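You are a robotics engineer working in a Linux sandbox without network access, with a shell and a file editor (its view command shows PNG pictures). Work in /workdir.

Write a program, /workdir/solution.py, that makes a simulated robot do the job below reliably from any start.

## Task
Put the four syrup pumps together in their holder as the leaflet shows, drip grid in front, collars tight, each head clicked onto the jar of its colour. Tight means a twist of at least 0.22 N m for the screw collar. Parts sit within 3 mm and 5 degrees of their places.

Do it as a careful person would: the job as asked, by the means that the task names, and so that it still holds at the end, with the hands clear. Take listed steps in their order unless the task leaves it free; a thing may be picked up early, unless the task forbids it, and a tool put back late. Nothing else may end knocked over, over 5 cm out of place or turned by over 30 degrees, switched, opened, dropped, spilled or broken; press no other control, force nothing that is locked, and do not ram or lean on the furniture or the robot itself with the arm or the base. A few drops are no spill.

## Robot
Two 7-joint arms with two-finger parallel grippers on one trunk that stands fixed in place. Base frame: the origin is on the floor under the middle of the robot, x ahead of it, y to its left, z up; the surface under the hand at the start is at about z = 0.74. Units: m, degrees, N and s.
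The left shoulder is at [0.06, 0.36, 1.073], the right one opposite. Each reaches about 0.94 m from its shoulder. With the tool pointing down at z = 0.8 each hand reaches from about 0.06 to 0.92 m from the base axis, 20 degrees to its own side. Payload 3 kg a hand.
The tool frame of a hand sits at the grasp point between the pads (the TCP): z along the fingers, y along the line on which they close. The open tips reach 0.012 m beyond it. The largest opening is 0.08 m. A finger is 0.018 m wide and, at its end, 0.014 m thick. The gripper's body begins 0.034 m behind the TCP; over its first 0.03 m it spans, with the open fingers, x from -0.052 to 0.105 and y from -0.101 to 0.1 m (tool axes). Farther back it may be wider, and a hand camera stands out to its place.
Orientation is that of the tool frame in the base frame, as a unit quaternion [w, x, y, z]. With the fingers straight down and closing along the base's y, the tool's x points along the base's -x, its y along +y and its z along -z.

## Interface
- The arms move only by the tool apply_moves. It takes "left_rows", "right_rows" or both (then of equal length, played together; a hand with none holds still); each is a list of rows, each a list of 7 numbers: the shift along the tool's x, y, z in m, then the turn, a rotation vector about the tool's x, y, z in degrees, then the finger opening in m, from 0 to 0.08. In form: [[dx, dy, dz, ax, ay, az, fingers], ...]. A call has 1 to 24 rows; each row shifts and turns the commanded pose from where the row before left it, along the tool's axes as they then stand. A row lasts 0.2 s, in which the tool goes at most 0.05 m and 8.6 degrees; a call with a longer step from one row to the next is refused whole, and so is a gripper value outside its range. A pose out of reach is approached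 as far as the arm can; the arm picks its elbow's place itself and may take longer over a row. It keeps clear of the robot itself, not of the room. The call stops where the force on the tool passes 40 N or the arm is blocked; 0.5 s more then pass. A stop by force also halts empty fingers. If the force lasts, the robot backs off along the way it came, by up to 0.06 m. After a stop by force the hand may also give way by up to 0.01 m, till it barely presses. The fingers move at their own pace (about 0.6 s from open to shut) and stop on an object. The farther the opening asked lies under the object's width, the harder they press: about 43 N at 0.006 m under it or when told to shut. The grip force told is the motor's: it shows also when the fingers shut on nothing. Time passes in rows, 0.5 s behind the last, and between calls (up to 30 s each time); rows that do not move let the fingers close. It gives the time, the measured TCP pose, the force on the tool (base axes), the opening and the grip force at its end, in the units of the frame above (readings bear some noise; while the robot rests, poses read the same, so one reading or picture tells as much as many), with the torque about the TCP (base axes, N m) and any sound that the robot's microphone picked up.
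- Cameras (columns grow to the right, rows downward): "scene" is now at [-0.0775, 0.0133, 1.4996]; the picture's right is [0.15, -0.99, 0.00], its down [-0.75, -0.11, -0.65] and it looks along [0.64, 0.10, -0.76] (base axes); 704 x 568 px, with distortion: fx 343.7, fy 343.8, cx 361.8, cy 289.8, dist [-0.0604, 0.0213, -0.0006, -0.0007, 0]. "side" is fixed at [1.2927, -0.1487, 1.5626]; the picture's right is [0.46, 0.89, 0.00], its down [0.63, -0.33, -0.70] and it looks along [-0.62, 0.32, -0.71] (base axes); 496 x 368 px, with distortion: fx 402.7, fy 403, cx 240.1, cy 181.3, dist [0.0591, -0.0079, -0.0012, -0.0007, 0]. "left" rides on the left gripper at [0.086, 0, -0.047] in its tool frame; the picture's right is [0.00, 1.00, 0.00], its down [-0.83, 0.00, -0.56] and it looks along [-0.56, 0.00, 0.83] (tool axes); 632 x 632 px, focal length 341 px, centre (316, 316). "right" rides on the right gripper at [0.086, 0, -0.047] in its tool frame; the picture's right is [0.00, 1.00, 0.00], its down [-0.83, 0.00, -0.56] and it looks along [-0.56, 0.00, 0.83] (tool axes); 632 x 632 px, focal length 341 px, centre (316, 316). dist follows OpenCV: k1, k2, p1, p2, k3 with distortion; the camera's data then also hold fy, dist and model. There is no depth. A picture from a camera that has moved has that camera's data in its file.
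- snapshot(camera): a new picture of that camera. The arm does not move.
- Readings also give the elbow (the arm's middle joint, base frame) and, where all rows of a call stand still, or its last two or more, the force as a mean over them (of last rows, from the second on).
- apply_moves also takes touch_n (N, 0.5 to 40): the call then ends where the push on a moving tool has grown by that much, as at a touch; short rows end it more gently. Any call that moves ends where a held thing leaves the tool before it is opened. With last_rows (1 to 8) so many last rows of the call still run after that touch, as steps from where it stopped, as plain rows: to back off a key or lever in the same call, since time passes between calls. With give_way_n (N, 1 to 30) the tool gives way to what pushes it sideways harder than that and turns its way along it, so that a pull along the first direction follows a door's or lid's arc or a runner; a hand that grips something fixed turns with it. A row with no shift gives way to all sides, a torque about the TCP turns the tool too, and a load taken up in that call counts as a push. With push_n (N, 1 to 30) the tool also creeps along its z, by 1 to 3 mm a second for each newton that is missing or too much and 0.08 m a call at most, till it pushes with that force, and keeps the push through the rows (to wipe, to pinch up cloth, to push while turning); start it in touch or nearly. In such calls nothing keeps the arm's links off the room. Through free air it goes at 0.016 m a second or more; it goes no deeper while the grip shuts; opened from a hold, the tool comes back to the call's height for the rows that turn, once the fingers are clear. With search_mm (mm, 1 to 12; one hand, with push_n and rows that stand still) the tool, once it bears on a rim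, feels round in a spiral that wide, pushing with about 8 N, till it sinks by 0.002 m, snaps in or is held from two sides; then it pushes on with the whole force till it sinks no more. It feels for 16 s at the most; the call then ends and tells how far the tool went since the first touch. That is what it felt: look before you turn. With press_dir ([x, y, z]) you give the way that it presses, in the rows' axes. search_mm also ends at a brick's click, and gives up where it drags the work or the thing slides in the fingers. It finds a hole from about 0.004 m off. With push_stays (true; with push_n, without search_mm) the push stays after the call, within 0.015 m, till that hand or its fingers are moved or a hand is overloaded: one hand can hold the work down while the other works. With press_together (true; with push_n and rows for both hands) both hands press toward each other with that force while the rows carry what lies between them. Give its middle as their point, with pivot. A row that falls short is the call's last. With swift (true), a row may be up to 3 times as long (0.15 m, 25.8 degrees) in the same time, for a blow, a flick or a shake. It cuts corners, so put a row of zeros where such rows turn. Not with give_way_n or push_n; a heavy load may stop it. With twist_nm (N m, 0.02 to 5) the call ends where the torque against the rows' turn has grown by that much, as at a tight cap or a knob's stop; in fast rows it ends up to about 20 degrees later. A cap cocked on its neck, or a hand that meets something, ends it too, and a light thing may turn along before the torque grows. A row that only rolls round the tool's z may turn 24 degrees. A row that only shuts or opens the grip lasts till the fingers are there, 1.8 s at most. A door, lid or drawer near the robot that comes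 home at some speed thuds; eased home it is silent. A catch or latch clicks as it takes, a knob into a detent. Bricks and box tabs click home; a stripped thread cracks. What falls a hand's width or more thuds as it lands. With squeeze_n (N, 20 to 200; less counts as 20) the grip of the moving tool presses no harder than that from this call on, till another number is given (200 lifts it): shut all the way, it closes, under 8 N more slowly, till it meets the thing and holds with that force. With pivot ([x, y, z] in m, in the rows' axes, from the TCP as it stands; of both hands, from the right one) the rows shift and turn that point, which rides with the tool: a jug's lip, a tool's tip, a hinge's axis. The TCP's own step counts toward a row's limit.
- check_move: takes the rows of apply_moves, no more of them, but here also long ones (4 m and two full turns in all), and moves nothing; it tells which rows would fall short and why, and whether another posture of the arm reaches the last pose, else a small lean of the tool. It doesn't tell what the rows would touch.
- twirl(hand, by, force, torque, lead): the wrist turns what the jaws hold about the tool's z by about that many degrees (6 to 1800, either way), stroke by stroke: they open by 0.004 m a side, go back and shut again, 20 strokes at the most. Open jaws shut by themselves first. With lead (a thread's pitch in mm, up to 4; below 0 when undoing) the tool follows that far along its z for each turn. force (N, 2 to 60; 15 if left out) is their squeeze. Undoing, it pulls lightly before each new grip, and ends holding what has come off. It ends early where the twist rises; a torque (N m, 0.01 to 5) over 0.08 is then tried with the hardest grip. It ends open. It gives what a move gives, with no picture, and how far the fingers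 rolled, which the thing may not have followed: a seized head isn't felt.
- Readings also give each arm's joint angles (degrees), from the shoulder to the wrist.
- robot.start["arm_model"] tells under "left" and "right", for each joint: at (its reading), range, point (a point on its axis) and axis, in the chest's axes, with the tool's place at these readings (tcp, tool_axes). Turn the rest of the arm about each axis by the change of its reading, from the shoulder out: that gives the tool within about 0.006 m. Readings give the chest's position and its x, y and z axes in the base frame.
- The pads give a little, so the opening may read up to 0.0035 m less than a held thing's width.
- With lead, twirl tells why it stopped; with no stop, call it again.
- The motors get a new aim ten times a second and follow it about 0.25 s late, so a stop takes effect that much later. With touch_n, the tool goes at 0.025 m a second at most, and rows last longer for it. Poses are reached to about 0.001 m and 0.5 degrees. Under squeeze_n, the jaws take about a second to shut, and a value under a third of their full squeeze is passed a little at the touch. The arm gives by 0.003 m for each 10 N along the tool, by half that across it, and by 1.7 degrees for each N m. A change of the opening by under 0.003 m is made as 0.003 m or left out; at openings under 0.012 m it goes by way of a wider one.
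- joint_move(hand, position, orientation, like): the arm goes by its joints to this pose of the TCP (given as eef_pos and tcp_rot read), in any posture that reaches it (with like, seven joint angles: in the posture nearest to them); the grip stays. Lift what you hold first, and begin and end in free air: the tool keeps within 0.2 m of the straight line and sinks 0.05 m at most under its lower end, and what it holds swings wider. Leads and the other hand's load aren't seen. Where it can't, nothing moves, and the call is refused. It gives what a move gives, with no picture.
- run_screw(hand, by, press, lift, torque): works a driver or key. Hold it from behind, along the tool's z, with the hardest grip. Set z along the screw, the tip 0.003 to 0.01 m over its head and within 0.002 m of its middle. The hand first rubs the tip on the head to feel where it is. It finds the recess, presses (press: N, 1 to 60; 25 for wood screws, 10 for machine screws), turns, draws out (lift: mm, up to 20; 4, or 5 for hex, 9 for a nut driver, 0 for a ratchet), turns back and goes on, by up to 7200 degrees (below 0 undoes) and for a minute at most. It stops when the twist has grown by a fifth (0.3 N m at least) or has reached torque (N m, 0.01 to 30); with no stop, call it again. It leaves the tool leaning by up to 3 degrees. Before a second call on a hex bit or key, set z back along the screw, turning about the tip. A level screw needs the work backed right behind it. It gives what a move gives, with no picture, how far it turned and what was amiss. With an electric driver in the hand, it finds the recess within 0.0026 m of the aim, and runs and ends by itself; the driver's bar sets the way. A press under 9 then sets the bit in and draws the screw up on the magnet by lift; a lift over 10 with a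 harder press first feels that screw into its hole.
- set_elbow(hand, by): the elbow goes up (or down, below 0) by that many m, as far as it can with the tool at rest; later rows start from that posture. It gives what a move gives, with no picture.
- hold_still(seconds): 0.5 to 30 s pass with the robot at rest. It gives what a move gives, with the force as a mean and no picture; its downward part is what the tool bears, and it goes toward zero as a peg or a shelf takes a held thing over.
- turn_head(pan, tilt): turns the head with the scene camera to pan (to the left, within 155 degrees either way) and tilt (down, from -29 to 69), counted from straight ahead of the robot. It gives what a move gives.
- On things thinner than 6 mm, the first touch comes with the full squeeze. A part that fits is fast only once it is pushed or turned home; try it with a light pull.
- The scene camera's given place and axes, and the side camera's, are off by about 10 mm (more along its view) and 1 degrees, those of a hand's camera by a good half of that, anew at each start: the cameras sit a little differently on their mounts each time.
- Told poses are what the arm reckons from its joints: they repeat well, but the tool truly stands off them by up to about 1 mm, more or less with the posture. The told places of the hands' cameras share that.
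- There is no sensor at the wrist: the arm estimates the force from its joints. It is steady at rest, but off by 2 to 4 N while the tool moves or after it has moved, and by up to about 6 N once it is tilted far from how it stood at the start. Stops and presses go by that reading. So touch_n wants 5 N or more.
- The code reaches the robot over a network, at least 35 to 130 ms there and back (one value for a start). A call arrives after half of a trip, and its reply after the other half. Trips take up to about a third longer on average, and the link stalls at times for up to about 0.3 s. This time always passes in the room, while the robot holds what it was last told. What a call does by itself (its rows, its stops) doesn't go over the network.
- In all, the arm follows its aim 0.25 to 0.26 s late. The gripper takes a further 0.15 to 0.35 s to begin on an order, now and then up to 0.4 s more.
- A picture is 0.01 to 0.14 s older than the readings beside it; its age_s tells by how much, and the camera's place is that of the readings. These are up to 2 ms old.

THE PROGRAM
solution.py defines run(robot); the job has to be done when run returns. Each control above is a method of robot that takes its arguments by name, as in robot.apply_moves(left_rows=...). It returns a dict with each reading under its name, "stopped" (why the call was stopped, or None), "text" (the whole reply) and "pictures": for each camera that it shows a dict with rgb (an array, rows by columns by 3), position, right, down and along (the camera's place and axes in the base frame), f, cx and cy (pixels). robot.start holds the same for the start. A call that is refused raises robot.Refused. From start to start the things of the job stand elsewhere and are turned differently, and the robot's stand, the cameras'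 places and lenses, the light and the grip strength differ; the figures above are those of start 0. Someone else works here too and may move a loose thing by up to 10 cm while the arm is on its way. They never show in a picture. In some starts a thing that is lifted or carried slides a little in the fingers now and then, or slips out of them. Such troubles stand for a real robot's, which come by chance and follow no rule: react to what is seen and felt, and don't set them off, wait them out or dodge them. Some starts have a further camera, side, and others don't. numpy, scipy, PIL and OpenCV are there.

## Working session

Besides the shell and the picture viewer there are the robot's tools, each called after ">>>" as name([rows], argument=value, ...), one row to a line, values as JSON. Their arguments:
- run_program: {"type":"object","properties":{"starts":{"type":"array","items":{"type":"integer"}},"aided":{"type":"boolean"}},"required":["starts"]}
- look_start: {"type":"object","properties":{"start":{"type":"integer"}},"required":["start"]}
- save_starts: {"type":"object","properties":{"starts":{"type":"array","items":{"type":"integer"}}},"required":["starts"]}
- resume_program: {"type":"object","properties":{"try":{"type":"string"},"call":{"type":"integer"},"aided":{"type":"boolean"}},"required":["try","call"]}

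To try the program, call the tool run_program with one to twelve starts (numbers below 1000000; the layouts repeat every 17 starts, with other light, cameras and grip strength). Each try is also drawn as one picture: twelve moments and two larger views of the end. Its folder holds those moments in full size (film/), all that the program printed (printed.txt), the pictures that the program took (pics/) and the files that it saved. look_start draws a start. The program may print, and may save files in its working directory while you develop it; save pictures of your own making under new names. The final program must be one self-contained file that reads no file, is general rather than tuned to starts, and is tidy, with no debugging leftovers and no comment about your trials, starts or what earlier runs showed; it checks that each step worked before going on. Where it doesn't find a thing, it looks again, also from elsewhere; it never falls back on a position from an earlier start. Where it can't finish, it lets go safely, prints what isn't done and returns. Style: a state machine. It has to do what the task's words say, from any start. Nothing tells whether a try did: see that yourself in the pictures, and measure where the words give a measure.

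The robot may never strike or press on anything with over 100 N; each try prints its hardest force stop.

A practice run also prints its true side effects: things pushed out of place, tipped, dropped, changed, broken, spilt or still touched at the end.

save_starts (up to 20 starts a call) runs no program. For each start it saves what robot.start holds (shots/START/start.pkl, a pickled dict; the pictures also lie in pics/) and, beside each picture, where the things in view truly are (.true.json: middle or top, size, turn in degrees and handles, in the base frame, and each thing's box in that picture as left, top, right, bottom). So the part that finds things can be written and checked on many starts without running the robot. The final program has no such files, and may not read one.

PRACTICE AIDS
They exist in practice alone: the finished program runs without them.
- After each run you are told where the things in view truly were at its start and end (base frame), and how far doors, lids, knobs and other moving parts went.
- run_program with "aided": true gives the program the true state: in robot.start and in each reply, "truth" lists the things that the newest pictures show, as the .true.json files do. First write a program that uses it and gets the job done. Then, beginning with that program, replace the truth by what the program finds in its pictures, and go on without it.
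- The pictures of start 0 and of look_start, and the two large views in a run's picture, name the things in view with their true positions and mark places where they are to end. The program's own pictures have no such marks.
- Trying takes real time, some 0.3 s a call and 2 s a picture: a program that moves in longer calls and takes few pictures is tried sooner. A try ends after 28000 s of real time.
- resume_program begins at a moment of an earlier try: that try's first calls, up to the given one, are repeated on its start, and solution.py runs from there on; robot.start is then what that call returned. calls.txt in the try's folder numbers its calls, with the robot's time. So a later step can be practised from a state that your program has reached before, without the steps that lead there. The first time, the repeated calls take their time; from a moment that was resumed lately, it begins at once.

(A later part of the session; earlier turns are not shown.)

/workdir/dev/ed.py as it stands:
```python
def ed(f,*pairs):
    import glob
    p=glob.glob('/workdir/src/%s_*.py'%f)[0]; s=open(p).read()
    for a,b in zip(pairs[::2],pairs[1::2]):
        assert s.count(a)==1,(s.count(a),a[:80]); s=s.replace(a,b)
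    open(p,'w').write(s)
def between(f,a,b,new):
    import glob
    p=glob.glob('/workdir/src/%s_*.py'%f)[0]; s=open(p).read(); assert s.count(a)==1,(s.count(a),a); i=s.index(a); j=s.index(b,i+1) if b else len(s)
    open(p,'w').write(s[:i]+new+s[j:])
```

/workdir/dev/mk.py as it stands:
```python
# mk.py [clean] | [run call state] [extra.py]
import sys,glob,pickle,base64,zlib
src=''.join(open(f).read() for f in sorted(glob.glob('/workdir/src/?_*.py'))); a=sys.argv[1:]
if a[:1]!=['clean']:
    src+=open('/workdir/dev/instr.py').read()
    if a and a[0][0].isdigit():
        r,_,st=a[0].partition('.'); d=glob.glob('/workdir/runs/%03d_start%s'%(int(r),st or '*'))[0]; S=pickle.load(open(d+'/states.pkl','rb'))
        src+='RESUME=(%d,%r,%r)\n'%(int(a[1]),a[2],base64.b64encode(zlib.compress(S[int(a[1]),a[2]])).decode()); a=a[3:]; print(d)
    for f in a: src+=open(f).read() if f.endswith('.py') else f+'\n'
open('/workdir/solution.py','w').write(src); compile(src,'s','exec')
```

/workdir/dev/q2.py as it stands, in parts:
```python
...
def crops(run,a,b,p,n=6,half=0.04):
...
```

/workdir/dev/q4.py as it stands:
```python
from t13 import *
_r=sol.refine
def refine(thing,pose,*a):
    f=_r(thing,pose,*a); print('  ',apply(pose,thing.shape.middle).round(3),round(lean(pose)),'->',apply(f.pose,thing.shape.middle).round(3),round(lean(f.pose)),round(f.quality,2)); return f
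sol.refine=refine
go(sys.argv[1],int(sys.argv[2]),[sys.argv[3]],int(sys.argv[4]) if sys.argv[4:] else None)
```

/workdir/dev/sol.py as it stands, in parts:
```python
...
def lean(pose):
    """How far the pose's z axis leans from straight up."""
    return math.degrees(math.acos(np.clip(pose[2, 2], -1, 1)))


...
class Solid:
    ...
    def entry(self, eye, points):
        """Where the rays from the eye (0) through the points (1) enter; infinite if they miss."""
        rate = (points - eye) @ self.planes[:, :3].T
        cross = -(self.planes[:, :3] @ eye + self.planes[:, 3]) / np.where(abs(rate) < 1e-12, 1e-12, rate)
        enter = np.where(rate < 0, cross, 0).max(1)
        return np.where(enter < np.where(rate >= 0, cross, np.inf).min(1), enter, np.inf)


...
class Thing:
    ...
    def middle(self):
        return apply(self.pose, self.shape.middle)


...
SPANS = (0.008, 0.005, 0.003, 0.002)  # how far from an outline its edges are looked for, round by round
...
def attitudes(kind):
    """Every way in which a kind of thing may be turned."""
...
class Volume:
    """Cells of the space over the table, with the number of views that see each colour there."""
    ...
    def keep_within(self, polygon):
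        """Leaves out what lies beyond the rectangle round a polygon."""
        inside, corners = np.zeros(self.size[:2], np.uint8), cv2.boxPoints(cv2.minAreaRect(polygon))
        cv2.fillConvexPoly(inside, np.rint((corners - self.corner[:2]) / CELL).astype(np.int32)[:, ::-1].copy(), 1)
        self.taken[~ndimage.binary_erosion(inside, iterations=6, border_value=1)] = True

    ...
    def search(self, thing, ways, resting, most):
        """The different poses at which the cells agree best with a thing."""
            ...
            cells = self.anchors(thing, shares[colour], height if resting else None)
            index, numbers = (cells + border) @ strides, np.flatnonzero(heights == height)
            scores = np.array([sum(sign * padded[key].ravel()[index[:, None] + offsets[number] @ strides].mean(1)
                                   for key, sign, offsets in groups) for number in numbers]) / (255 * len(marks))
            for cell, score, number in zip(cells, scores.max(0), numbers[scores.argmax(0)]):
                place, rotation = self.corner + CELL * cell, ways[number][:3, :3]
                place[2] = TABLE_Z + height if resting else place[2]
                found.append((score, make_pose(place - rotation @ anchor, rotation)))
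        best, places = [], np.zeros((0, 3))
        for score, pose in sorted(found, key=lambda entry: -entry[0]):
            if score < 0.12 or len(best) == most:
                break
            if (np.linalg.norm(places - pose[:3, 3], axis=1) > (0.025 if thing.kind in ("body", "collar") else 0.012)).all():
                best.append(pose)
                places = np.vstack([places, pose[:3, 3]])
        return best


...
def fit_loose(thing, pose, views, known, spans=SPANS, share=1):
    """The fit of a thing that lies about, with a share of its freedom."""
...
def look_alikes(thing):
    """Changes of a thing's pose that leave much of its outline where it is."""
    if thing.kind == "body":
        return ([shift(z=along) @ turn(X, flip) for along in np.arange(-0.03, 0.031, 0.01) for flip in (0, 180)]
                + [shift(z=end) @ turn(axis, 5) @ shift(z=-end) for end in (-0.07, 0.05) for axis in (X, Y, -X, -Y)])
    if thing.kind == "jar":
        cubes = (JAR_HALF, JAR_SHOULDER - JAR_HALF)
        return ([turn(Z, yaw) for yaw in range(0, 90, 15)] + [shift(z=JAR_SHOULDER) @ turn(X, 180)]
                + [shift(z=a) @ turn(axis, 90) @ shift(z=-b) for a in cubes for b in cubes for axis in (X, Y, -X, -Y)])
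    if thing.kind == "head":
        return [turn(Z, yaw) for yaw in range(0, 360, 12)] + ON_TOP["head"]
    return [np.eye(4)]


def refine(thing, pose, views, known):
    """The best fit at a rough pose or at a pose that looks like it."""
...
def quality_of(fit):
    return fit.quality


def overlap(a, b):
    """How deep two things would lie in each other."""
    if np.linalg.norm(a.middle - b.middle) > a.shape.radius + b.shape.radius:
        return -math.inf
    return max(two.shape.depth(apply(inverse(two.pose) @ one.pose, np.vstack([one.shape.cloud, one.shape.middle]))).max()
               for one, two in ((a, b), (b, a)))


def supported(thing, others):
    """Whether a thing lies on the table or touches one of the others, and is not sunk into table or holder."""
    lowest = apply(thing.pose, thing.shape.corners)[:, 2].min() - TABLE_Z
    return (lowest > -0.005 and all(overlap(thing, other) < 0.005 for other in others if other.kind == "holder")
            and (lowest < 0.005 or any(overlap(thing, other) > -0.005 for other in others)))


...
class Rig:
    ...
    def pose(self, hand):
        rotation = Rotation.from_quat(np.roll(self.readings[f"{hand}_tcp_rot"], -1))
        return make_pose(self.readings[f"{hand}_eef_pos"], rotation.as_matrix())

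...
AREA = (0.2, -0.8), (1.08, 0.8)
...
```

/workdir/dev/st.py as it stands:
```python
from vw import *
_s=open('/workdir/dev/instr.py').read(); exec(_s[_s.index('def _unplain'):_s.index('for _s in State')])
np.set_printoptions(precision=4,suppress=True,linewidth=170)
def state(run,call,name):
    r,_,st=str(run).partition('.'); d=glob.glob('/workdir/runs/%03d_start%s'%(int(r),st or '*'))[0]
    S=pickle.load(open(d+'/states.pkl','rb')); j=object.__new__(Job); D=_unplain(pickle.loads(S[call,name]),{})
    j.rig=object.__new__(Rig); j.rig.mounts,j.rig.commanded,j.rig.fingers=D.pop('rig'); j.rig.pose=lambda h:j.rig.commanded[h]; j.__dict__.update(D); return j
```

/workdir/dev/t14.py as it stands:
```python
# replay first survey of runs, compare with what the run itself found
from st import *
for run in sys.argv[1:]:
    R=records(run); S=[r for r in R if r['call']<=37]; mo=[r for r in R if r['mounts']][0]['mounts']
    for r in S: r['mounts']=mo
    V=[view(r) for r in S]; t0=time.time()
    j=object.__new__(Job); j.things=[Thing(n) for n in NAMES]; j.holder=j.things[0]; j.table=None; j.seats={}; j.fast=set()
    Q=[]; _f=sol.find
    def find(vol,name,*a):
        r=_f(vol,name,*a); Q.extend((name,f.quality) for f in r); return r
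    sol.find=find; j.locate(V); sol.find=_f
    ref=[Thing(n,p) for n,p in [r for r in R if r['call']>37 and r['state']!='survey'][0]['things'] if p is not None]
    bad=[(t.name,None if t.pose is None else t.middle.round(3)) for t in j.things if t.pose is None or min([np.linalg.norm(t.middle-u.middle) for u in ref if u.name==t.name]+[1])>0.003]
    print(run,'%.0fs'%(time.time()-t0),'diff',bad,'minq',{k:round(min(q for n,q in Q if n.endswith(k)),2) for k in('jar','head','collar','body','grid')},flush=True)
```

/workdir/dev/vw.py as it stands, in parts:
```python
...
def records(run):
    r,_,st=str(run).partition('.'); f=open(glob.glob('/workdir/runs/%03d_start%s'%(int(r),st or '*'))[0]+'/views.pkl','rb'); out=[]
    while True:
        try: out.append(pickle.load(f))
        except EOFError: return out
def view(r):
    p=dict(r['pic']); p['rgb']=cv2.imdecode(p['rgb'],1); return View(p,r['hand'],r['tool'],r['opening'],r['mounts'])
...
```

```bash
cd /workdir/dev; cat > /tmp/e.py <<'EOF'
import sys; sys.path.insert(0,'/workdir/dev')
from ed import *
between('d','def refine(','def quality_of(','''def refine(thing, pose, views, known):
    """The best fit at a rough pose or at a pose that looks like it."""
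    def merit(fit):
        return fit.quality * (1 if supported(Thing(thing.name, fit.pose), known) else 0.5)

    best = fit_loose(thing, pose, views, known, (0.02, 0.012) * (thing.kind in ("leaflet", "grid", "jar")) + SPANS)
    for _ in range(4):
        if not (best.quality > 0.2 and merit(best) < 0.75 or thing.kind == "head" or thing.kind == "jar" and lean(best.pose) > 10):
            break
        rough = max((fit_loose(thing, best.pose @ change, views, known, SPANS[1:2]) for change in look_alikes(thing)), key=merit)
        fit = fit_loose(thing, rough.pose, views, known, SPANS[1:])
        best, gain = max(best, fit, key=merit), merit(fit) - merit(best)
        if gain < 0.02:
            break
    return best


''')
EOF
cat ed.py; python /tmp/e.py; sed -n '/^def refine/,/^def overlap/p' ../src/d_search.py; cat sol.py
```

```text
def ed(f,*pairs):
    import glob
    p=glob.glob('/workdir/src/%s_*.py'%f)[0]; s=open(p).read()
    for a,b in zip(pairs[::2],pairs[1::2]):
        assert s.count(a)==1,(s.count(a),a[:80]); s=s.replace(a,b)
    open(p,'w').write(s)
def between(f,a,b,new):
    import glob
    p=glob.glob('/workdir/src/%s_*.py'%f)[0]; s=open(p).read(); assert s.count(a)==1,(s.count(a),a); i=s.index(a); j=s.index(b,i+1) if b else len(s)
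    open(p,'w').write(s[:i]+new+s[j:])
def refine(thing, pose, views, known):
    """The best fit at a rough pose or at a pose that looks like it."""
    def merit(fit):
        return fit.quality * (1 if supported(Thing(thing.name, fit.pose), known) else 0.5)

    best = fit_loose(thing, pose, views, known, (0.02, 0.012) * (thing.kind in ("leaflet", "grid", "jar")) + SPANS)
    for _ in range(4):
        if not (best.quality > 0.2 and merit(best) < 0.75 or thing.kind == "head" or thing.kind == "jar" and lean(best.pose) > 10):
            break
        rough = max((fit_loose(thing, best.pose @ change, views, known, SPANS[1:2]) for change in look_alikes(thing)), key=merit)
        fit = fit_loose(thing, rough.pose, views, known, SPANS[1:])
        best, gain = max(best, fit, key=merit), merit(fit) - merit(best)
        if gain < 0.02:
            break
    return best


def quality_of(fit):
    return fit.quality


def overlap(a, b):
"""Assembles four syrup pumps in their holder, in the order of the leaflet.

The hand cameras are calibrated on a survey of the table.  Every thing is found by fitting its
outline to the pictures.  A planner chooses hand, grasp and way from these poses, and a state
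machine (class Job) fits one part after the other and checks each before it goes on.
Units are m, N and degrees.  A pose is a 4 x 4 matrix, in the base frame unless said otherwise.
"""
import bisect
import contextlib
import copy
import enum
import functools
import itertools
import math
from dataclasses import dataclass, field, replace

import cv2
import numpy as np
from scipy import ndimage
from scipy.optimize import least_squares
from scipy.spatial import ConvexHull, KDTree
from scipy.spatial.transform import Rotation

HANDS = ("left", "right")
FLAVOURS = ("red", "yellow", "green", "purple")  # the pockets from left to right, seen from the front
TABLE_Z = 0.74
X, Y, Z = np.eye(3)


# ---------------------------------------------------------------- poses

def make_pose(position=(0, 0, 0), rotation=np.eye(3)):
    pose = np.eye(4)
    pose[:3, :3], pose[:3, 3] = rotation, position
    return pose


def shift(x=0.0, y=0.0, z=0.0):
    return make_pose((x, y, z))


def turn(axis, degrees):
    return make_pose(rotation=cv2.Rodrigues(np.multiply(axis, math.radians(degrees) / math.hypot(*axis)))[0])


def twist(values):
    """The pose for a shift and a rotation vector in radians."""
    return make_pose(values[:3], Rotation.from_rotvec(values[3:]).as_matrix())


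def inverse(pose):
    return make_pose(-pose[:3, 3] @ pose[:3, :3], pose[:3, :3].T)


def apply(pose, points):
    return np.asarray(points) @ pose[:3, :3].T + pose[:3, 3]


def unit(vectors):
    vectors = np.asarray(vectors, float)
    return vectors / np.maximum(np.linalg.norm(vectors, axis=-1, keepdims=True), 1e-12)


def distance(a, b):
    return float(np.linalg.norm(a[:3, 3] - b[:3, 3]))


def angle(a, b):
    cosine = (np.trace(a[:3, :3].T @ b[:3, :3]) - 1) / 2
    return math.degrees(math.acos(np.clip(cosine, -1, 1)))


def alike(a, b, length, degrees):
    return distance(a, b) < length and angle(a, b) < degrees


def lean(pose):
    """How far the pose's z axis leans from straight up."""
    return math.degrees(math.acos(np.clip(pose[2, 2], -1, 1)))


def heading(vector):
    return math.degrees(math.atan2(vector[1], vector[0]))


def blend(a, b, shares):
    """Poses on the straight way from a to b."""
    shares = np.asarray(shares, float)[:, None]
    rotation = Rotation.from_matrix(a[:3, :3].T @ b[:3, :3]).as_rotvec()
    poses = np.tile(np.eye(4), (len(shares), 1, 1))
    poses[:, :3, :3] = a[:3, :3] @ Rotation.from_rotvec(shares * rotation).as_matrix()
    poses[:, :3, 3] = a[:3, 3] + shares * (b[:3, 3] - a[:3, 3])
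    return poses


def downward(position, yaw=0.0, pitch=0.0):
    """A tool pose with the fingers down.  At yaw 0 the camera is on the robot's side and a
    positive pitch points the fingers ahead."""
    return make_pose(position) @ turn(Z, yaw) @ turn(Y, 180 - pitch)


# ---------------------------------------------------------------- shapes

class Solid:
    """A convex piece.  Only pieces with a colour are looked for in pictures."""

    def __init__(self, corners, colour=None):
        self.corners, self.colour = np.array(corners, float), colour
        self.low, self.high = self.corners.min(0), self.corners.max(0)
        self.marking = self.high[2] - self.low[2] < 0.0005  # it stands for a patch on another piece
        size = np.linalg.norm(self.high - self.low)
        hull = ConvexHull(self.corners)
        self.planes = np.unique(hull.equations.round(6), axis=0)
        self.edges = self._sample_edges(hull, np.clip(size / 50, 0.002, 0.008))
        self.cloud = self._sample_faces(hull, np.clip(size / 50, 0.004, 0.010))

    @staticmethod
    def _sample_edges(hull, spacing):
        """Rows of point, direction and the normals of the two faces that meet there."""
        rows, normals = [], hull.equations[:, :3]
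        for face, neighbours in enumerate(hull.neighbors):
            for corner, other in enumerate(neighbours):
                if other > face and normals[face] @ normals[other] < 0.9999:
                    a, b = hull.points[np.delete(hull.simplices[face], corner)]
                    count = max(1, round(np.linalg.norm(b - a) / spacing))
                    rows += [(a + (b - a) * (k + 0.5) / count, unit(b - a), normals[face], normals[other])
                             for k in range(count)]
        return np.array(rows)

    @staticmethod
    def _sample_faces(hull, spacing):
        points = [hull.points]
        for triangle in hull.points[hull.simplices]:
            count = math.ceil(np.linalg.norm(triangle - np.roll(triangle, 1, 0), axis=1).max() / spacing * 1.5)
            i, j = np.triu_indices(count + 1)
            points.append(np.c_[i, j - i, count - j] / count @ triangle)
        points = np.vstack(points)
        first = np.unique(np.round(points / spacing), axis=0, return_index=True)[1]
        return points[np.union1d(first, np.arange(len(hull.points)))]

    def depth(self, points):
        """About how far the points lie inside; below 0 outside."""
        return -(points @ self.planes[:, :3].T + self.planes[:, 3]).max(1)

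    def entry(self, eye, points):
        """Where the rays from the eye (0) through the points (1) enter; infinite if they miss."""
        rate = (points - eye) @ self.planes[:, :3].T
        cross = -(self.planes[:, :3] @ eye + self.planes[:, 3]) / np.where(abs(rate) < 1e-12, 1e-12, rate)
        enter = np.where(rate < 0, cross, 0).max(1)
        return np.where(enter < np.where(rate >= 0, cross, np.inf).min(1), enter, np.inf)


def box(xs, ys, zs, colour=None):
    return Solid(list(itertools.product(xs, ys, zs)), colour)


def lathe(profile, colour=None):
    """A round piece about z, from pairs of height and radius."""
    angles = np.radians(np.arange(0, 360, 15))
    return Solid([(r * 1.004 * math.cos(a), r * 1.004 * math.sin(a), z) for z, r in profile for a in angles], colour)


class Shape:
    """A union of solids."""

    def __init__(self, *solids):
        self.solids = solids
        self.corners = np.vstack([solid.corners for solid in solids])
        self.cloud = np.vstack([solid.cloud for solid in solids])
        self.middle = (self.corners.min(0) + self.corners.max(0)) / 2
        self.radius = np.linalg.norm(self.corners - self.middle, axis=1).max()

    def depth(self, points):
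        return np.max([solid.depth(points) for solid in self.solids], axis=0)

    def scatter(self, least, most):
        """Points near the surface that lie between two depths."""
        chance = np.random.default_rng(0)
        skin = np.vstack([chance.choice(part, 300) for solid in self.solids if not solid.marking and solid.colour != "metal"
                          for part in (solid.cloud, solid.corners)])
        points = skin + chance.uniform(-0.012, 0.012, skin.shape)
        depth = self.depth(points)
        return chance.permutation(points[(least < depth) & (depth < most)])[:110]


# The holder's origin is on the table under the middle of the pockets; its x points to the front.
POCKETS = dict(zip(FLAVOURS, (-0.135, -0.045, 0.045, 0.135)))
FLOOR, BLOCK_TOP, TRAY_MIDDLE = 0.004, 0.032, 0.071
JAR_HALF, JAR_SHOULDER, JAR_TOP = 0.028, 0.088, 0.104
GRID_TOP, COLLAR_TOP, HEAD_TOP, STEM_TOP = 0.020, 0.019, 0.028, 0.061


def holder_shape():
    half = 0.029
    ribs = [-0.18, *(y + side * half for y in POCKETS.values() for side in (-1, 1)), 0.18]
    return Shape(
        box((-0.037, 0.101), (-0.18, 0.18), (0, FLOOR)),
        box((-0.037, -half), (-0.18, 0.18), (0, BLOCK_TOP)), box((half, 0.043), (-0.18, 0.18), (0, BLOCK_TOP)),
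        *(box((-half, half), ribs[k:k + 2], (0, BLOCK_TOP)) for k in range(0, len(ribs), 2)),
        box((0.097, 0.101), (-0.18, 0.18), (0, 0.012)),
        *(box((0.043, 0.097), (side * 0.166, side * 0.18), (0, 0.012)) for side in (-1, 1)),
        *(box((-0.01, 0.01), (side * 0.18, side * 0.2), (0, 0.007)) for side in (-1, 1)),
        *(box((0.0295, 0.042), (y - half, y + half), (BLOCK_TOP, BLOCK_TOP + 0.0003), colour)
          for colour, y in POCKETS.items()))


def jar_shape(colour):
    a, b = JAR_HALF, JAR_HALF - 0.0028
    rings = [(b, b, 0), (a, b, 0.0028), (b, a, 0.0028), (a, b, 0.085), (b, a, 0.085), (b, b, JAR_SHOULDER)]
    corners = [(i * x, j * y, z) for x, y, z in rings for i in (-1, 1) for j in (-1, 1)]
    return Shape(Solid(corners, colour), lathe([(JAR_SHOULDER, 0.0155), (JAR_TOP, 0.0155)], colour))


def head_shape(colour):
    return Shape(lathe([(0, 0.016), (0.025, 0.016), (HEAD_TOP, 0.013)], colour),
                 box((0.014, 0.0595), (-0.0042, 0.0042), (0.0165, 0.0245), colour),
                 box((0.052, 0.0595), (-0.004, 0.004), (0.010, 0.017), colour))


# Origins: a pump body's in the middle of its chamber, with z toward the stem; the leaflet's in
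# the middle of its lower edge; all others' in the middle of their foot.
SHAPES = {
    "holder": holder_shape(),
    "stand": Shape(box((-0.065, 0.065), (-0.065, 0.065), (0, 0.098), "blue")),
    "leaflet": Shape(Solid([(x, y, z) for y in (-0.21, 0.21) for x, z in ((0, 0.003), (-0.15, 0.263), (-0.153, 0.26))],
                           "white"),
                     Solid([(x, y, z) for y in (-0.205, 0.205) for x, z in ((-0.004, 0), (-0.15, 0.25), (-0.16, 0))])),
    "grid": Shape(Solid([(i * x, j * y, z) for i in (-1, 1) for j in (-1, 1) for x, y, z in
                         ((0.025, 0.165, 0), (0.025, 0.165, 0.018), (0.023, 0.163, GRID_TOP))], "black")),
    "collar": Shape(lathe([(0, 0.022), (0.0175, 0.022)], "black"), lathe([(0.0175, 0.022), (COLLAR_TOP, 0.0205)], "metal"),
                    lathe([(COLLAR_TOP, 0.0094), (COLLAR_TOP + 0.0001, 0.0094)], "black")),
    "body": Shape(lathe([(-0.027, 0.004), (-0.015, 0.011), (0.015, 0.011)], "white"),
                  lathe([(-0.0765, 0.003), (-0.074, 0.004), (-0.027, 0.004)], "white"),
                  lathe([(0.015, 0.016), (0.018, 0.016)], "white"), lathe([(0.018, 0.009), (0.033, 0.009)], "white"),
                  lathe([(0.033, 0.0057), (STEM_TOP, 0.0057)], "metal")),
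    "open pads": Shape(*(box((-0.0095, 0.0083), (side * 0.0403, side * 0.0496), (-0.0041, 0.0112), "black")
                         for side in (-1, 1))),
    **{f"{colour} jar": jar_shape(colour) for colour in FLAVOURS},
    **{f"{colour} head": head_shape(colour) for colour in FLAVOURS},
}


@dataclass(eq=False)
class Thing:
    name: str
    pose: np.ndarray = None  # None while its place is not known

    @property
    def shape(self):
        return SHAPES[self.name]

    @property
    def kind(self):
        return self.name.split()[-1]

    @property
    def middle(self):
        return apply(self.pose, self.shape.middle)


# Boxes in the tool frame, as their lowest and highest corners.
HAND_BOXES = [((-0.023, -0.102, -0.100), (0.023, 0.102, -0.034)),  # palm
              ((-0.027, -0.102, -0.100), (0.027, 0.102, -0.060)),
              ((-0.053, -0.019, -0.100), (-0.023, 0.019, -0.045)),  # plug
              ((0.070, -0.017, -0.095), (0.109, 0.017, -0.044)),  # camera
              ((0.023, -0.017, -0.104), (0.080, 0.017, -0.070)),  # camera bracket
              ((-0.046, -0.046, -0.210), (0.046, 0.046, -0.100)),  # last link
              ((-0.030, -0.095, -0.155), (0.030, 0.095, -0.100))]


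def finger_boxes(opening):
    steps = ((0.009, 0.015, 0.004, 0.012), (0.009, 0.018, -0.008, 0.004), (0.0105, 0.0195, -0.013, -0.008),
             (0.0105, 0.022, -0.022, -0.013), (0.0105, 0.0265, -0.036, -0.022))  # half width, thickness, top, bottom
    return [((-half, near, top), (half, near + thick, bottom))
            for half, thick, top, bottom in steps for near in (opening / 2, -opening / 2 - thick)]


# ---------------------------------------------------------------- pictures

HUES = {"red": (358, 14, 0.42), "yellow": (46, 13, 0.68), "green": (132, 28, 0.33), "purple": (268, 26, 0.33),
        "blue": (219, 17, 0.5)}  # middle and half width of the hue, least saturation
LABELS = ("unseen", "other", "wood", "black", "white", *HUES)


def ramp(values, middle, width):
    return np.clip((values - middle) / width + 0.5, 0, 1)


def likeness(hsv, colour):
    """How well pixels agree with a colour, from 0 to 1."""
    hue, saturation, value = np.moveaxis(hsv, -1, 0)
    if colour in HUES:
        middle, width, least = HUES[colour]
        return (ramp(-abs((hue - middle + 180) % 360 - 180), -width, 8) * ramp(saturation, least, 0.14)
                * ramp(value, 0.1, 0.06))
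    if colour == "wood":
        return ramp(-abs(hue - 30), -14, 6) * ramp(-abs(saturation - 0.47), -0.22, 0.08) * ramp(value, 0.13, 0.06)
    neutral = ramp(-saturation * value / (value + 0.08), -0.24, 0.12)
    return neutral * {"black": ramp(-value, -0.27, 0.14), "white": ramp(value, 0.33, 0.16), "metal": 1.0}[colour]


class View:
    """One picture of a hand camera."""

    def __init__(self, picture, hand, tool, opening, mounts):
        self.rgb = cv2.GaussianBlur(picture["rgb"], (0, 0), 0.6)
        self.hand, self.tool, self.opening, self.mounts = hand, tool, opening, mounts
        axes = np.array([picture["right"], picture["down"], picture["along"]]).T
        self.told = make_pose(picture["position"], Rotation.from_matrix(axes).as_matrix())
        self.focal, self.centre = picture["f"], np.array([picture["cx"], picture["cy"]]) - 0.5
        self.update()

    def update(self):
        """Takes up the calibration and masks out the hand itself."""
< truncated lines 348-1739 >
... 3] - step)) @ tool
        self.rig.push(hand, [level, shift(z=-depth) @ tool], step, touch_n=touch)
        return self.rig.pose(hand)[2, 3] - tool[2, 3]

    def withdraw(self):
        """Lifts the open hand off a thing, to where it can look at it."""
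        hand = self.move.hand
        self.rig.sync(hand)
        tool = self.rig.pose(hand)
        under_spout = self.move.thing.kind == "head" and self.move.grasp and not self.move.grasp.fitting
        clear = tool @ shift(z=-0.035) if under_spout else raised(tool, 0.03)
        self.rig.follow(hand, [clear, self.arms[hand].within_reach(clear, hover(tool)[2, 3])], SLOW)

    def touch_top(self, depth):
        """Sets the fingertips on the thing.  Gives how much higher than expected that happens."""
        hand, tool = self.move.hand, self.move.poses[0]
        self.descend(shift(z=0.016) @ tool)
        self.rig.push(hand, [shift(z=-depth) @ tool], 0.001, touch_n=6)
        return self.rig.pose(hand)[2, 3] - tool[2, 3]

    def drag(self, shifts):
        """Presses the fingertips on the thing under them and moves them through level shifts."""
        hand = self.move.hand
        pressed = shift(z=-0.003) @ self.rig.pose(hand)
        self.rig.push(hand, [pressed, *(shift(*by) @ pressed for by in shifts)], 0.0015)

    # ------------------------------------------------------------ the states

    def survey(self):
        self.surveys += 1
        if self.surveys > MOST_SURVEYS:
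            return State.FINISH
        if self.holder.pose is not None:
            for hand in HANDS:
                self.park(hand)
        views = []
        for offset in (0, 0.05, 0.1):
            views += self.rig.survey(offset)
            self.calibrated = self.calibrated or calibrate(views, self.rig.mounts) < 1.5
            self.locate(views)
            if self.calibrated and all(thing.pose is not None for thing in self.things if thing.kind != "stand"):
                break
        self.inspected = True
        return State.FINISH if self.holder.pose is None else State.CHOOSE

    def choose(self):
        self.move = self.placing = None
        self.moves, self.misses = self.moves + 1, 0
        if self.moves > MOST_MOVES:
            return State.FINISH
        for thing in self.unfastened():
            return self.choose_fastening(thing)
        kind = next((kind for kind in STEPS if self.loose(kind)), None)
        if kind is None:
            return State.FINISH if self.inspected else State.SURVEY
        waiting = [thing for step in STEPS[STEPS.index(kind):] for thing in self.loose(step) if thing.pose is not None]
        parts = [thing for thing in waiting if thing.kind == kind]
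        blocking = [thing for thing in waiting if self.in_the_way(thing, kind)]
        transfer = self.direct(thing for thing in blocking if thing in parts) or self.relay(blocking)
        if not transfer:
            transfer = self.direct(parts)
            cost = transfer[1].cost if transfer else math.inf
            if kind == "grid" and parts and self.slides < 3 and cost > 5:
                for move in self.planner(parts[0]).slides(self.free_seats(parts[0])):
                    if move.cost < cost - 1:
                        self.move = move
                        return State.SLIDE
        transfer = transfer or self.relay(parts)
        if not transfer and parts and self.least > -TIGHT:
            self.least -= TIGHT
            return State.CHOOSE
        if not transfer:
            print(f"No {kind} can be taken.")
            return State.FINISH if self.inspected else State.SURVEY
        self.move, self.placing = transfer
        return State.PICK

    def direct(self, things):
        """The easiest transfer that brings one of the things to its seat."""
        found = [next(self.planner(thing).direct(thing.pose, self.free_seats(thing)), None) for thing in things]
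        return min(filter(None, found), key=lambda pair: pair[1].cost, default=None)

    def relay(self, things):
        """A transfer that lays one of the things in a free place."""
        for thing in things:
            planner, seats = self.planner(thing), self.free_seats(thing)
            found = list(itertools.islice(planner.relays(planner.holds(thing.pose, False), seats), 1))
            if thing.kind == "body" and not (found and found[0][0].cost < 3):
                found += itertools.islice(planner.relays(planner.pinches(), seats), 1)
            if found:
                return min(found, key=lambda pair: pair[0].cost)
        return None

    def choose_fastening(self, thing):
        planner, pose = self.planner(thing), self.seat_pose(thing.kind, self.seats[thing])
        state = {"grid": State.SETTLE, "collar": State.TIGHTEN, "head": State.CLICK}[thing.kind]
        for self.move in planner.twists(pose) if state is State.TIGHTEN else planner.presses(pose):
            return state
        raise Trouble(f"no hand gets at the {thing.name}")

    def pick(self):
        move = self.move
        if not self.close_in():
            return State.CHOOSE
        self.descend(move.poses[0])
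        self.take_hold()
        self.rig.follow(move.hand, [move.poses[1]], SLOW)
        self.check_load()
        return State.CARRY

    def carry(self):
        if not self.carry_to([(self.placing.seat, self.placing.target)]):
            raise Trouble(f"the {self.move.thing.name} cannot be brought there as it is held")
        return State.AIM

    def carry_to(self, targets):
        move, planner = self.move, self.planner(self.move.thing)
        for placing in planner.placings([move], targets):
            legs = planner.way(move.hand, self.rig.pose(move.hand), placing.aim, placing.opening, move.grasp)
            if legs:
                self.placing = placing
                self.follow(move.hand, legs, LOADED)
                return True
        return False

    def aim(self):
        placing, thing = self.placing, self.move.thing
        base = self.seated(BASES.get(thing.kind), placing.seat)
        for _ in range(3):
            self.rig.follow(placing.hand, [placing.aim], SLOW)
            view = self.check_load()
            self.watch(view, thing)
            if base:
                fit = fit_outline(base, base.pose, [view], self.known(base), (0.0015, 0.0015, 0, 0, 0, 0), FINE_SPANS)
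                if fit.quality > 0.45 and fit.count > 25:
                    placing.target = shift(*(fit.pose - placing.target)[:2, 3]) @ placing.target
            if angle(placing.aim, view.tool) > 12:
                return State.CARRY
            if alike(placing.aim, view.tool, 0.002, 2):
                break
        return State.FIT

    def fit(self):
        """Each miss is followed by a new look and a try a little to one side."""
        placing, kind = self.placing, self.move.thing.kind
        aside = 0.0012 * (self.misses > 1) * turn(Z, 137 * self.misses)[:3, 0]
        placing.target = shift(*aside) @ placing.target
        if placing.seat is None:
            fitted = self.lower(0.001 - placing.drop, 6) < placing.drop + 0.004
        elif kind == "grid":
            fitted = self.fit_grid()
        elif kind == "jar":
            fitted = self.fit_jar()
        elif kind == "head":
            fitted = self.lower(-0.02, 6) < 0.022 and self.lower(0, 6, 0.0015) < 0.0115 and self.press_head()
        else:
            fitted = self.lower(-0.014, 6, 0.003) < 0.016 and self.lower(0.004, 7, 0.0015) < 0.0025
        if fitted:
            return State.RELEASE
        placing.target = shift(*-aside) @ placing.target
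        self.rig.follow(placing.hand, [shift(z=placing.aim[2, 3] - self.rig.pose(placing.hand)[2, 3]) @ self.rig.pose(placing.hand)], SLOW)
        self.misses += 1
        if self.misses > (7 if placing.seat else 0):
            raise Trouble(f"the {self.move.thing.name} does not go home")
        return State.AIM

    def fit_grid(self):
        hand = self.move.hand
        poses = [pose @ self.move.grasp.pose for pose in past_block(self.placing.target, self.holder.pose[:3, 0])]
        self.rig.follow(hand, poses[:1], SLOW)
        if self.rig.push(hand, poses[1:2], 0.003, touch_n=8):
            return False
        self.rig.push(hand, poses[2:], 0.002, touch_n=8)
        return True

    def fit_jar(self):
        hand = self.move.hand
        poses = [pose @ self.move.grasp.pose for pose in corner_first(self.placing.target, self.move.grasp)]
        self.rig.follow(hand, poses[:1], SLOW)
        return (not self.rig.push(hand, poses[1:2], 0.003, touch_n=8) and not self.rig.push(hand, poses[2:], 0.002, touch_n=30)
                and self.lower(0.003, 10, 0.003) < 0.003)

    def press_head(self):
        """Presses harder and harder, till the head clicks or slides in the fingers."""
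        hand, home = self.move.hand, self.placing.home[2, 3]
        for force in (20, 30):
            if self.rig.press(hand, force):
                self.clicked.add(self.move.thing)
            if self.move.thing in self.clicked or self.rig.pose(hand)[2, 3] < home - 0.001:
                break
        return True

    def release(self):
        placing, thing, hand = self.placing, self.move.thing, self.move.hand
        widest = self.planner(thing).widest(self.rig.pose(hand), placing.opening)
        self.rig.grip(hand, widest if placing.seat else placing.opening)
        self.loaded, self.least, thing.pose = False, TIGHT, placing.target
        if placing.seat:
            self.seats[thing] = placing.seat
        self.withdraw()
        view, = self.rig.look(hand)
        if self.sits(thing, [view]) if placing.seat else self.sight(thing, view):
            return State.CHOOSE
        if self.misses > 3 or not self.clings(view):
            raise Trouble(f"the {thing.name} is not where it was put")
        self.misses += 1
        self.seats.pop(thing, None)
        self.take_hold()
        return State.AIM

    def slide(self):
        """Drags the grid over the table, to where the fingers get round it."""
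        move, thing = self.move, self.move.thing
        if not self.close_in():
            return State.CHOOSE
        self.slides += 1
        if abs(self.touch_top(0.004)) > 0.003:
            raise Trouble("the grid's top is not felt")
        way = (move.poses[1] - move.poses[0])[:3, 3]
        self.drag([way])
        self.withdraw()
        view, = self.rig.look(move.hand)
        thing.pose = max((fit_loose(thing, shift(*share * way) @ thing.pose, [view], self.known(thing))
                          for share in np.linspace(0, 1, 6)), key=quality_of).pose
        return State.CHOOSE

    def settle(self):
        """Feels whether the grid is down in its tray, and rubs it in where it rests on a rim."""
        grid, hand, (front, along) = self.move.thing, self.move.hand, self.holder.pose[:3, :2].T
        seat = self.seat_pose("grid", "tray")
        home = (seat - grid.pose)[:3, 3] * (1, 1, 0)
        self.go_over()
        for wide, long in ((0.003, 0.004), (0.004, 0.008), (0.005, 0.016), (0.004, 0.006), (0, 0)):
            if self.touch_top(0.003) < 0.002:
                self.fast.add(grid)
                grid.pose = seat
                self.withdraw()
                return State.CHOOSE
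            if wide:
                self.drag([home + step * long * along + side * wide * front for step in (0, 1, -1, 0) for side in (0, 1, -1, 0)])
                self.rig.follow(hand, [shift(z=0.008) @ self.rig.pose(hand)], SLOW)
                self.rig.follow(hand, [shift(z=0.018) @ self.move.poses[0]], SLOW)
                home = np.zeros(3)
        raise Trouble("the grid does not go down into its tray")

    def tighten(self):
        move, collar = self.move, self.move.thing
        lowest, rolled, tight = move.poses[0][2, 3] - 0.0045, 0, False
        self.go_over()
        self.descend(move.poses[0])
        while not tight and rolled < 2000:
            room = self.rig.pose(move.hand)[2, 3] - lowest
            more, tight = self.rig.twirl(move.hand, 360, float(np.clip(1000 * room, 0.01, 3)), TORQUE if rolled < 1400 else LEAST_TORQUE)
            rolled += max(more, 60)
        self.withdraw()
        if tight:
            self.fast.add(collar)
            collar.pose = shift(z=-THREAD) @ self.seat_pose("collar", self.seats[collar])
        if not self.sits(collar, self.rig.look(move.hand)) or collar not in self.fast:
            raise Trouble("the collar is not down and tight")
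        return State.CHOOSE

    def click(self):
        """Presses on a head with the shut fingers: lightly to set it straight, or hard if it has yet to click."""
        move, head = self.move, self.move.thing
        self.go_over()
        self.touch_top(0.002)
        self.rig.press(move.hand, 15 if head in self.clicked else 30)
        self.clicked.discard(head)
        self.withdraw()
        self.fast.add(head)
        if not self.sits(head, self.rig.look(move.hand)) or head not in self.fast:
            raise Trouble(f"the {head.name} does not click")
        return State.CHOOSE

    def recover(self):
        """Sets down what the hand still holds, frees the hand and looks at everything anew."""
        move, loaded, self.loaded = self.move, self.loaded, False
        if move:
            self.failed.append(move)
            if loaded and self.rig.opening(move.hand) > 0.001:
                self.set_down()
            if loaded:
                move.thing.pose = None
            self.rig.grip(move.hand, max(move.opening, self.rig.opening(move.hand) + 0.008))
            if self.rig.pose(move.hand)[2, 3] < move.poses[-1][2, 3] + 0.1:
                self.withdraw()
            self.move = None
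        return State.SURVEY

    def set_down(self):
        """Lowers the held part onto a free place or, failing that, onto where it was taken."""
        move, hand = self.move, self.move.hand
        self.rig.follow(hand, [shift(z=0.03) @ self.rig.pose(hand)], SLOW)
        sag = 0.025 * (abs(self.rig.opening(hand) - move.grasp.width) > 0.004)  # it has slid on to a thinner place
        move.grasp = replace(move.grasp, pose=move.grasp.pose @ shift(*sag * self.rig.pose(hand)[2, :3]))
        patches = (itertools.islice(self.planner(move.thing).patches(move.thing.middle, stance), 8)
                   for stance in stances(move.thing.kind))
        if any(map(self.carry_to, itertools.chain.from_iterable(patches))):
            self.lower(0.002 + sag - self.placing.drop, 6)
        else:
            self.rig.follow(hand, [shift(z=OVERHEAD_Z - 0.1 - self.rig.pose(hand)[2, 3]) @ self.rig.pose(hand)], LOADED)
            self.rig.follow(hand, [shift(z=OVERHEAD_Z - 0.1 - move.poses[0][2, 3]) @ move.poses[0]], LOADED)
            self.rig.push(hand, [move.poses[0]], 0.004, touch_n=6)

    def finish(self):
        if self.holder.pose is not None:
            for hand in HANDS:
                self.park(hand)
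        return State.END


def run(robot):
    Job(robot).run()
```

```bash
cd /workdir/dev; python mk.py | tail -2; (timeout 550 python t14.py 33.34 33.35 33.36 33.37 33.38 33.39 33.40 33.41 > /tmp/r1.txt 2>&1 &) ; timeout 550 python t14.py 33.42 33.43 28.8 28.9 28.12 28.13 28.14 28.15 32.32 > /tmp/r2.txt 2>&1; sleep 5; cut -c1-220 /tmp/r1.txt /tmp/r2.txt
```

```text
33.34 38s diff [('green jar', array([0.899, 0.531, 0.792]))] minq {'jar': 0.62, 'head': 0.85, 'collar': 0.94, 'body': 0.78, 'grid': 0.75}
33.35 65s diff [('body', None)] minq {'jar': 0.61, 'head': 0.92, 'collar': 0.79, 'body': 0.79, 'grid': 0.77}
33.36 34s diff [] minq {'jar': 0.54, 'head': 0.84, 'collar': 0.93, 'body': 0.78, 'grid': 0.8}
33.37 37s diff [] minq {'jar': 0.64, 'head': 0.82, 'collar': 0.85, 'body': 0.76, 'grid': 0.74}
33.38 29s diff [] minq {'jar': 0.7, 'head': 0.87, 'collar': 0.87, 'body': 0.8, 'grid': 0.77}
33.39 38s diff [] minq {'jar': 0.55, 'head': 0.77, 'collar': 0.88, 'body': 0.81, 'grid': 0.82}
33.40 40s diff [] minq {'jar': 0.54, 'head': 0.83, 'collar': 0.92, 'body': 0.76, 'grid': 0.9}
33.41 30s diff [] minq {'jar': 0.69, 'head': 0.87, 'collar': 0.91, 'body': 0.84, 'grid': 0.82}
33.42 60s diff [] minq {'jar': 0.62, 'head': 0.81, 'collar': 0.89, 'body': 0.7, 'grid': 0.85}
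33.43 49s diff [] minq {'jar': 0.51, 'head': 0.8, 'collar': 0.77, 'body': 0.79, 'grid': 0.75}
28.8 56s diff [] minq {'jar': 0.66, 'head': 0.85, 'collar': 0.82, 'body': 0.72, 'grid': 0.88}
28.9 35s diff [] minq {'jar': 0.49, 'head': 0.85, 'collar': 0.8, 'body': 0.78, 'grid': 0.73}
28.12 36s diff [] minq {'jar': 0.62, 'head': 0.83, 'collar': 0.9, 'body': 0.77, 'grid': 0.8}
28.13 31s diff [] minq {'jar': 0.7, 'head': 0.86, 'collar': 0.91, 'body': 0.79, 'grid': 0.81}
28.14 46s diff [] minq {'jar': 0.75, 'head': 0.78, 'collar': 0.88, 'body': 0.75, 'grid': 0.77}
28.15 33s diff [] minq {'jar': 0.63, 'head': 0.89, 'collar': 0.85, 'body': 0.83, 'grid': 0.78}
32.32 34s diff [] minq {'jar': 0.6, 'head': 0.89, 'collar': 0.88, 'body': 0.9, 'grid': 0.79}
```

```bash
cd /workdir/dev; python q4.py 33.35 37 body 2>&1 | head -12 | cut -c1-200; cat > /tmp/q6.py <<'EOF'
import sys; sys.path.insert(0,'/workdir/dev')
from st import *
R=records('33.35')
ref=[Thing(n,p) for n,p in [r for r in R if r['call']>37 and r['state']!='survey'][0]['things'] if p is not None]
h=ref[0]
for t in ref:
    if t.kind=='body': print(t.middle.round(3), round(lean(t.pose)), 'overlap holder', round(sol.overlap(t,h),4), sol.supported(t,[u for u in ref if u is not t]))
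EOF
python /tmp/q6.py; ls /workdir/runs/033_start35 | head -20
```

```text
   [ 0.819 -0.195  0.76 ] 104 -> [ 0.8   -0.195  0.754] 84 0.81
   [ 0.916 -0.288  0.76 ] 104 -> [ 0.934 -0.289  0.754] 82 0.84
   [ 0.753 -0.401  0.756] 104 -> [ 0.777 -0.408  0.752] 82 0.79
   [0.707 0.039 0.771] 64 -> [0.703 0.038 0.774] 70 0.39
   [0.885 0.153 0.915] 96 -> [0.886 0.156 0.911] 83 0.32
   [0.344 0.614 0.847] 16 -> [0.345 0.616 0.845] 15 0.2
   [0.907 0.218 0.904] 72 -> [0.936 0.25  0.917] 113 0.33
   [0.763 0.076 0.778] 88 -> [0.754 0.065 0.775] 93 0.4
   [1.021 0.294 0.752] 104 -> [1.025 0.283 0.743] 110 0.34
   [0.905 0.193 0.915] 96 -> [0.917 0.219 0.915] 91 0.19
   [0.924 0.247 0.908] 144 -> [0.917 0.243 0.91 ] 147 0.36
   [ 0.331 -0.626  0.811] 16 -> [ 0.331 -0.633  0.807] 17 0.24
[ 0.934 -0.289  0.754] 82 overlap holder -inf True
[0.717 0.049 0.777] 89 overlap holder 0.0001 True
[ 0.8   -0.195  0.754] 84 overlap holder -0.0158 True
[ 0.777 -0.408  0.752] 82 overlap holder -inf True
calls.txt
film
film.png
log.txt
pics
printed.txt
solution.py
states.pkl
views.pkl
```

```bash
cd /workdir/dev; cat t13.py; cat q2.py | head -40; sed -n '/^def fit_outline/,$p' ../src/b_vision.py | head -75
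```

```text
# t13.py run call names... : redo the search for these names in the survey that ends at call (others known)
from st import *
def go(run,call,names,at=None):
    R=records(run); S=[r for r in R if call-37<=r['call']<=call]; mo=[r for r in R if r['mounts']][0]['mounts']
    for r in S: r['mounts']=mo
    V=[view(r) for r in S]; j=state(run,at or call,'choose'); truth=S[-1]['truth'] or []
    for r in S: truth=truth+[t for t in r['truth'] or [] if not any(t['name']==u['name'] and np.linalg.norm(np.subtract(t['centre'],u['centre']))<0.01 for u in truth)]
    for name in names:
        lost=[t for t in j.things if t.name==name and (t not in j.seats or "jar" in name)]
        for t in lost: t.pose=None
        vol=Volume(V,*AREA,j.known()); vol.keep_within(j.table); t0=time.time()
        for t,f in zip(lost,find(vol,name,len(lost),V,j.known())):
            t.pose=f.pose; u=min(truth or [dict(centre=np.zeros(3),name='',tilt=0)],key=lambda u:np.linalg.norm(u['centre']-t.middle))
            print(run,call,name,'q%.2f lean %d'%(f.quality,lean(f.pose)),t.middle.round(3),'| true',u['name'][:14],u['tilt'],((u['centre']-t.middle)*1e3).round(),'%.0fs'%(time.time()-t0),flush=True)
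if __name__=='__main__':
    for a in sys.argv[1:]:
        run,call,*names=a.split(','); go(run,int(call),[n.replace('_',' ') for n in names])
from vw import *
def crops(run,a,b,p,n=6,half=0.04):
    R=[r for r in records(run) if a<=r['call']<=b]; out=[]
    mo=[r for r in records(run) if r['mounts']][0]['mounts']
    for r in R:
        r['mounts']=mo; v=view(r); px,d=v.project(np.array([p])); 
        if v.read(v.free,np.array([p]))[0]:
            h=half/d[0]*v.focal; im=cv2.imdecode(r['pic']['rgb'],1); M=np.array([[100/h,0,100-px[0,0]*100/h],[0,100/h,100-px[0,1]*100/h]])
            out.append((d[0],cv2.warpAffine(im,M,(200,200),flags=cv2.INTER_CUBIC)))
    out.sort(key=lambda e:e[0]); k=np.linspace(0,max(0,len(out)*0.7-1),n).astype(int); return np.hstack([out[i][1] for i in k])
if __name__=='__main__':
    rows=[crops('32.18',645,700,(0.608,-0.242,0.75)),crops('32.18',0,37,(0.603,-0.239,0.75)),crops('32.23',1046,1100,(0.438,-0.053,0.75)),crops('32.32',942,995,(0.766,-0.329,0.847)),crops('32.25',1120,1175,(0.523,0.1,0.75))]
    from PIL import Image; Image.fromarray(np.vstack(rows)).save('/tmp/a.png')
def fit_outline(thing, pose, views, others, freedom, spans=SPANS, frame=None):
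    """Moves a pose till the thing's outline lies on the edges in the views.  freedom says how
    far it may go along and about the axes of frame (the base's, at the thing), in m and degrees."""
    frame = make_pose(apply(pose, thing.shape.middle)) if frame is None else frame
    scale = np.r_[freedom[:3], np.radians(freedom[3:])]
    start, change = inverse(frame) @ pose, np.zeros(6)
    for span in spans:
        pose = frame @ twist(change * scale) @ start
        rows = []
        for view in views:
            points, outward, colours = outline(view, thing, pose, others)
            if len(points):
                lever = np.cross(points - apply(frame, change[:3] * scale[:3]), outward)
                rates = np.c_[outward @ frame[:3, :3], lever @ frame[:3, :3]] * scale
                rows.append(np.c_[rates, np.transpose(find_edges(view, points, outward, colours, span))])
        if not rows:
            return Fit(pose, 0.0, 0)
        rates, (offset, clarity, pixel) = np.vstack(rows)[:, :6], np.vstack(rows)[:, 6:].T
        noise, step = np.hypot(0.0004, 0.7 * pixel), np.zeros(6)
        for width in (span / 2, span / 4, span / 8, 0, 0):
            miss = offset - rates @ step
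            weight = 0.1 * clarity / noise ** 2 / (1 + (miss / np.maximum(noise, width)) ** 2)
            step = np.linalg.solve((rates.T * weight) @ rates + np.eye(6), (rates.T * weight) @ offset - change)
        change += step
    found = (abs(offset - rates @ step) < 1.8 * noise) * ramp(clarity, 0.25, 0.3)
    return Fit(frame @ twist(change * scale) @ start, float(found.mean()), len(found))
```

```bash
cd /workdir/dev; cat > /tmp/q7.py <<'EOF'
import sys; sys.path.insert(0,'/workdir/dev')
from t13 import *
from q2 import crops
from PIL import Image
Image.fromarray(crops('33.35',0,37,(0.717,0.049,0.777),6,0.1)).save('/tmp/a.png')
R=records('33.35'); S=[r for r in R if r['call']<=37]; mo=[r for r in R if r['mounts']][0]['mounts']
for r in S: r['mounts']=mo
V=[view(r) for r in S]
ref=[Thing(n,p) for n,p in [r for r in R if r['call']>37 and r['state']!='survey'][0]['things'] if p is not None]
b=[t for t in ref if t.kind=='body' and t.middle[2]>0.77][0]; known=[t for t in ref if t is not b]
f=sol.fit_loose(b,b.pose,V,known); print('true',f.quality,b.pose[:3,2].round(2),b.pose[:3,3].round(3))
j=state('33.35',37,'choose')
vol=Volume(V,*AREA,known); vol.keep_within(j.table)
for p in vol.search(b,sol.attitudes('body'),False,8):
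    print(p[:3,3].round(3),p[:3,2].round(2))
EOF
python /tmp/q7.py
```

```text
true 0.8823459789082762 [-0.83 -0.56  0.02] [0.711 0.044 0.777]
[0.712 0.044 0.774] [0.64 0.63 0.44]
[0.888 0.16  0.914] [ 0.43  0.9  -0.1 ]
[0.344 0.612 0.854] [-0.04 -0.27  0.96]
[0.912 0.224 0.906] [0.61 0.73 0.31]
[0.756 0.072 0.778] [-0.88 -0.47  0.03]
[1.028 0.292 0.75 ] [ 0.94 -0.23 -0.24]
[0.908 0.2   0.914] [ 0.43  0.9  -0.1 ]
[0.924 0.252 0.902] [-0.05  0.59 -0.81]
```

View /tmp/a.png

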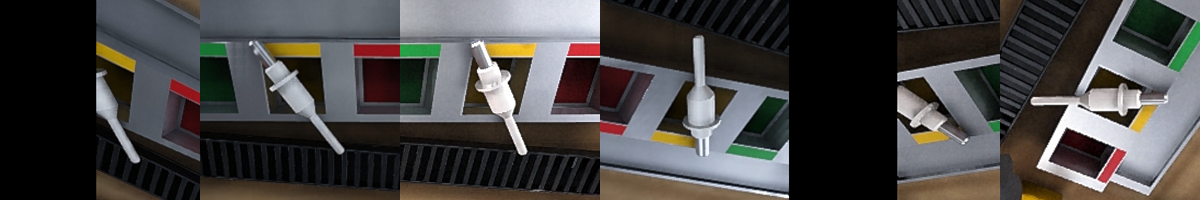

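```bash
cd /workdir/dev; cat > /tmp/e.py <<'EOF'
import sys; sys.path.insert(0,'/workdir/dev')
from ed import *
ed('d','''        best, places = [], np.zeros((0, 3))
        for score, pose in sorted(found, key=lambda entry: -entry[0]):
            if score < 0.12 or len(best) == most:
                break
            if (np.linalg.norm(places - pose[:3, 3], axis=1) > (0.025 if thing.kind in ("body", "collar") else 0.012)).all():
                best.append(pose)
                places = np.vstack([places, pose[:3, 3]])
        return best
''','''        best, places, spacing = [], np.zeros((0, 6)), 0.025 if thing.kind in ("body", "collar") else 0.012
        for score, pose in sorted(found, key=lambda entry: -entry[0]):
            if score < 0.12 or len(best) == most:
                break
            place = np.r_[pose[:3, 3], 0.02 * (thing.kind == "body") * pose[:3, 2]]
            if (np.linalg.norm(places - place, axis=1) > spacing).all():
                best.append(pose)
                places = np.vstack([places, place])
        return best
''','np.arange(-0.03, 0.031, 0.01) for flip','np.arange(-0.05, 0.051, 0.01) for flip')
EOF
python /tmp/e.py; python mk.py | tail -1; python /tmp/q7.py; python q4.py 33.35 37 body 2>&1 | head -32 | cut -c1-200
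```

```text
true 0.8823459789082762 [-0.83 -0.56  0.02] [0.711 0.044 0.777]
[0.712 0.044 0.774] [0.64 0.63 0.44]
[0.888 0.16  0.914] [ 0.43  0.9  -0.1 ]
[0.344 0.612 0.854] [-0.04 -0.27  0.96]
[0.704 0.04  0.778] [-0.81 -0.59  0.03]
[0.352 0.612 0.854] [ 0.45  0.14 -0.88]
[0.912 0.224 0.906] [0.61 0.73 0.31]
[0.756 0.072 0.778] [-0.88 -0.47  0.03]
[1.028 0.292 0.75 ] [ 0.94 -0.23 -0.24]
   [ 0.819 -0.195  0.76 ] 104 -> [ 0.8   -0.195  0.754] 84 0.81
   [ 0.916 -0.288  0.76 ] 104 -> [ 0.934 -0.289  0.754] 82 0.84
   [ 0.753 -0.401  0.756] 104 -> [ 0.777 -0.408  0.752] 82 0.79
   [0.707 0.039 0.771] 64 -> [0.703 0.038 0.774] 70 0.39
   [0.885 0.153 0.915] 96 -> [0.91  0.208 0.899] 84 0.29
   [0.344 0.614 0.847] 16 -> [0.345 0.616 0.845] 15 0.2
   [0.71  0.045 0.778] 88 -> [0.717 0.049 0.777] 89 0.88
33.35 37 body q0.88 lean 88 [0.717 0.049 0.777] | true  0 [-717.  -49. -777.] 11s
33.35 37 body q0.84 lean 82 [ 0.934 -0.289  0.754] | true  0 [-934.  289. -754.] 11s
33.35 37 body q0.81 lean 83 [ 0.8   -0.195  0.754] | true  0 [-800.  195. -754.] 11s
33.35 37 body q0.79 lean 82 [ 0.777 -0.408  0.752] | true  0 [-777.  408. -752.] 11s
```

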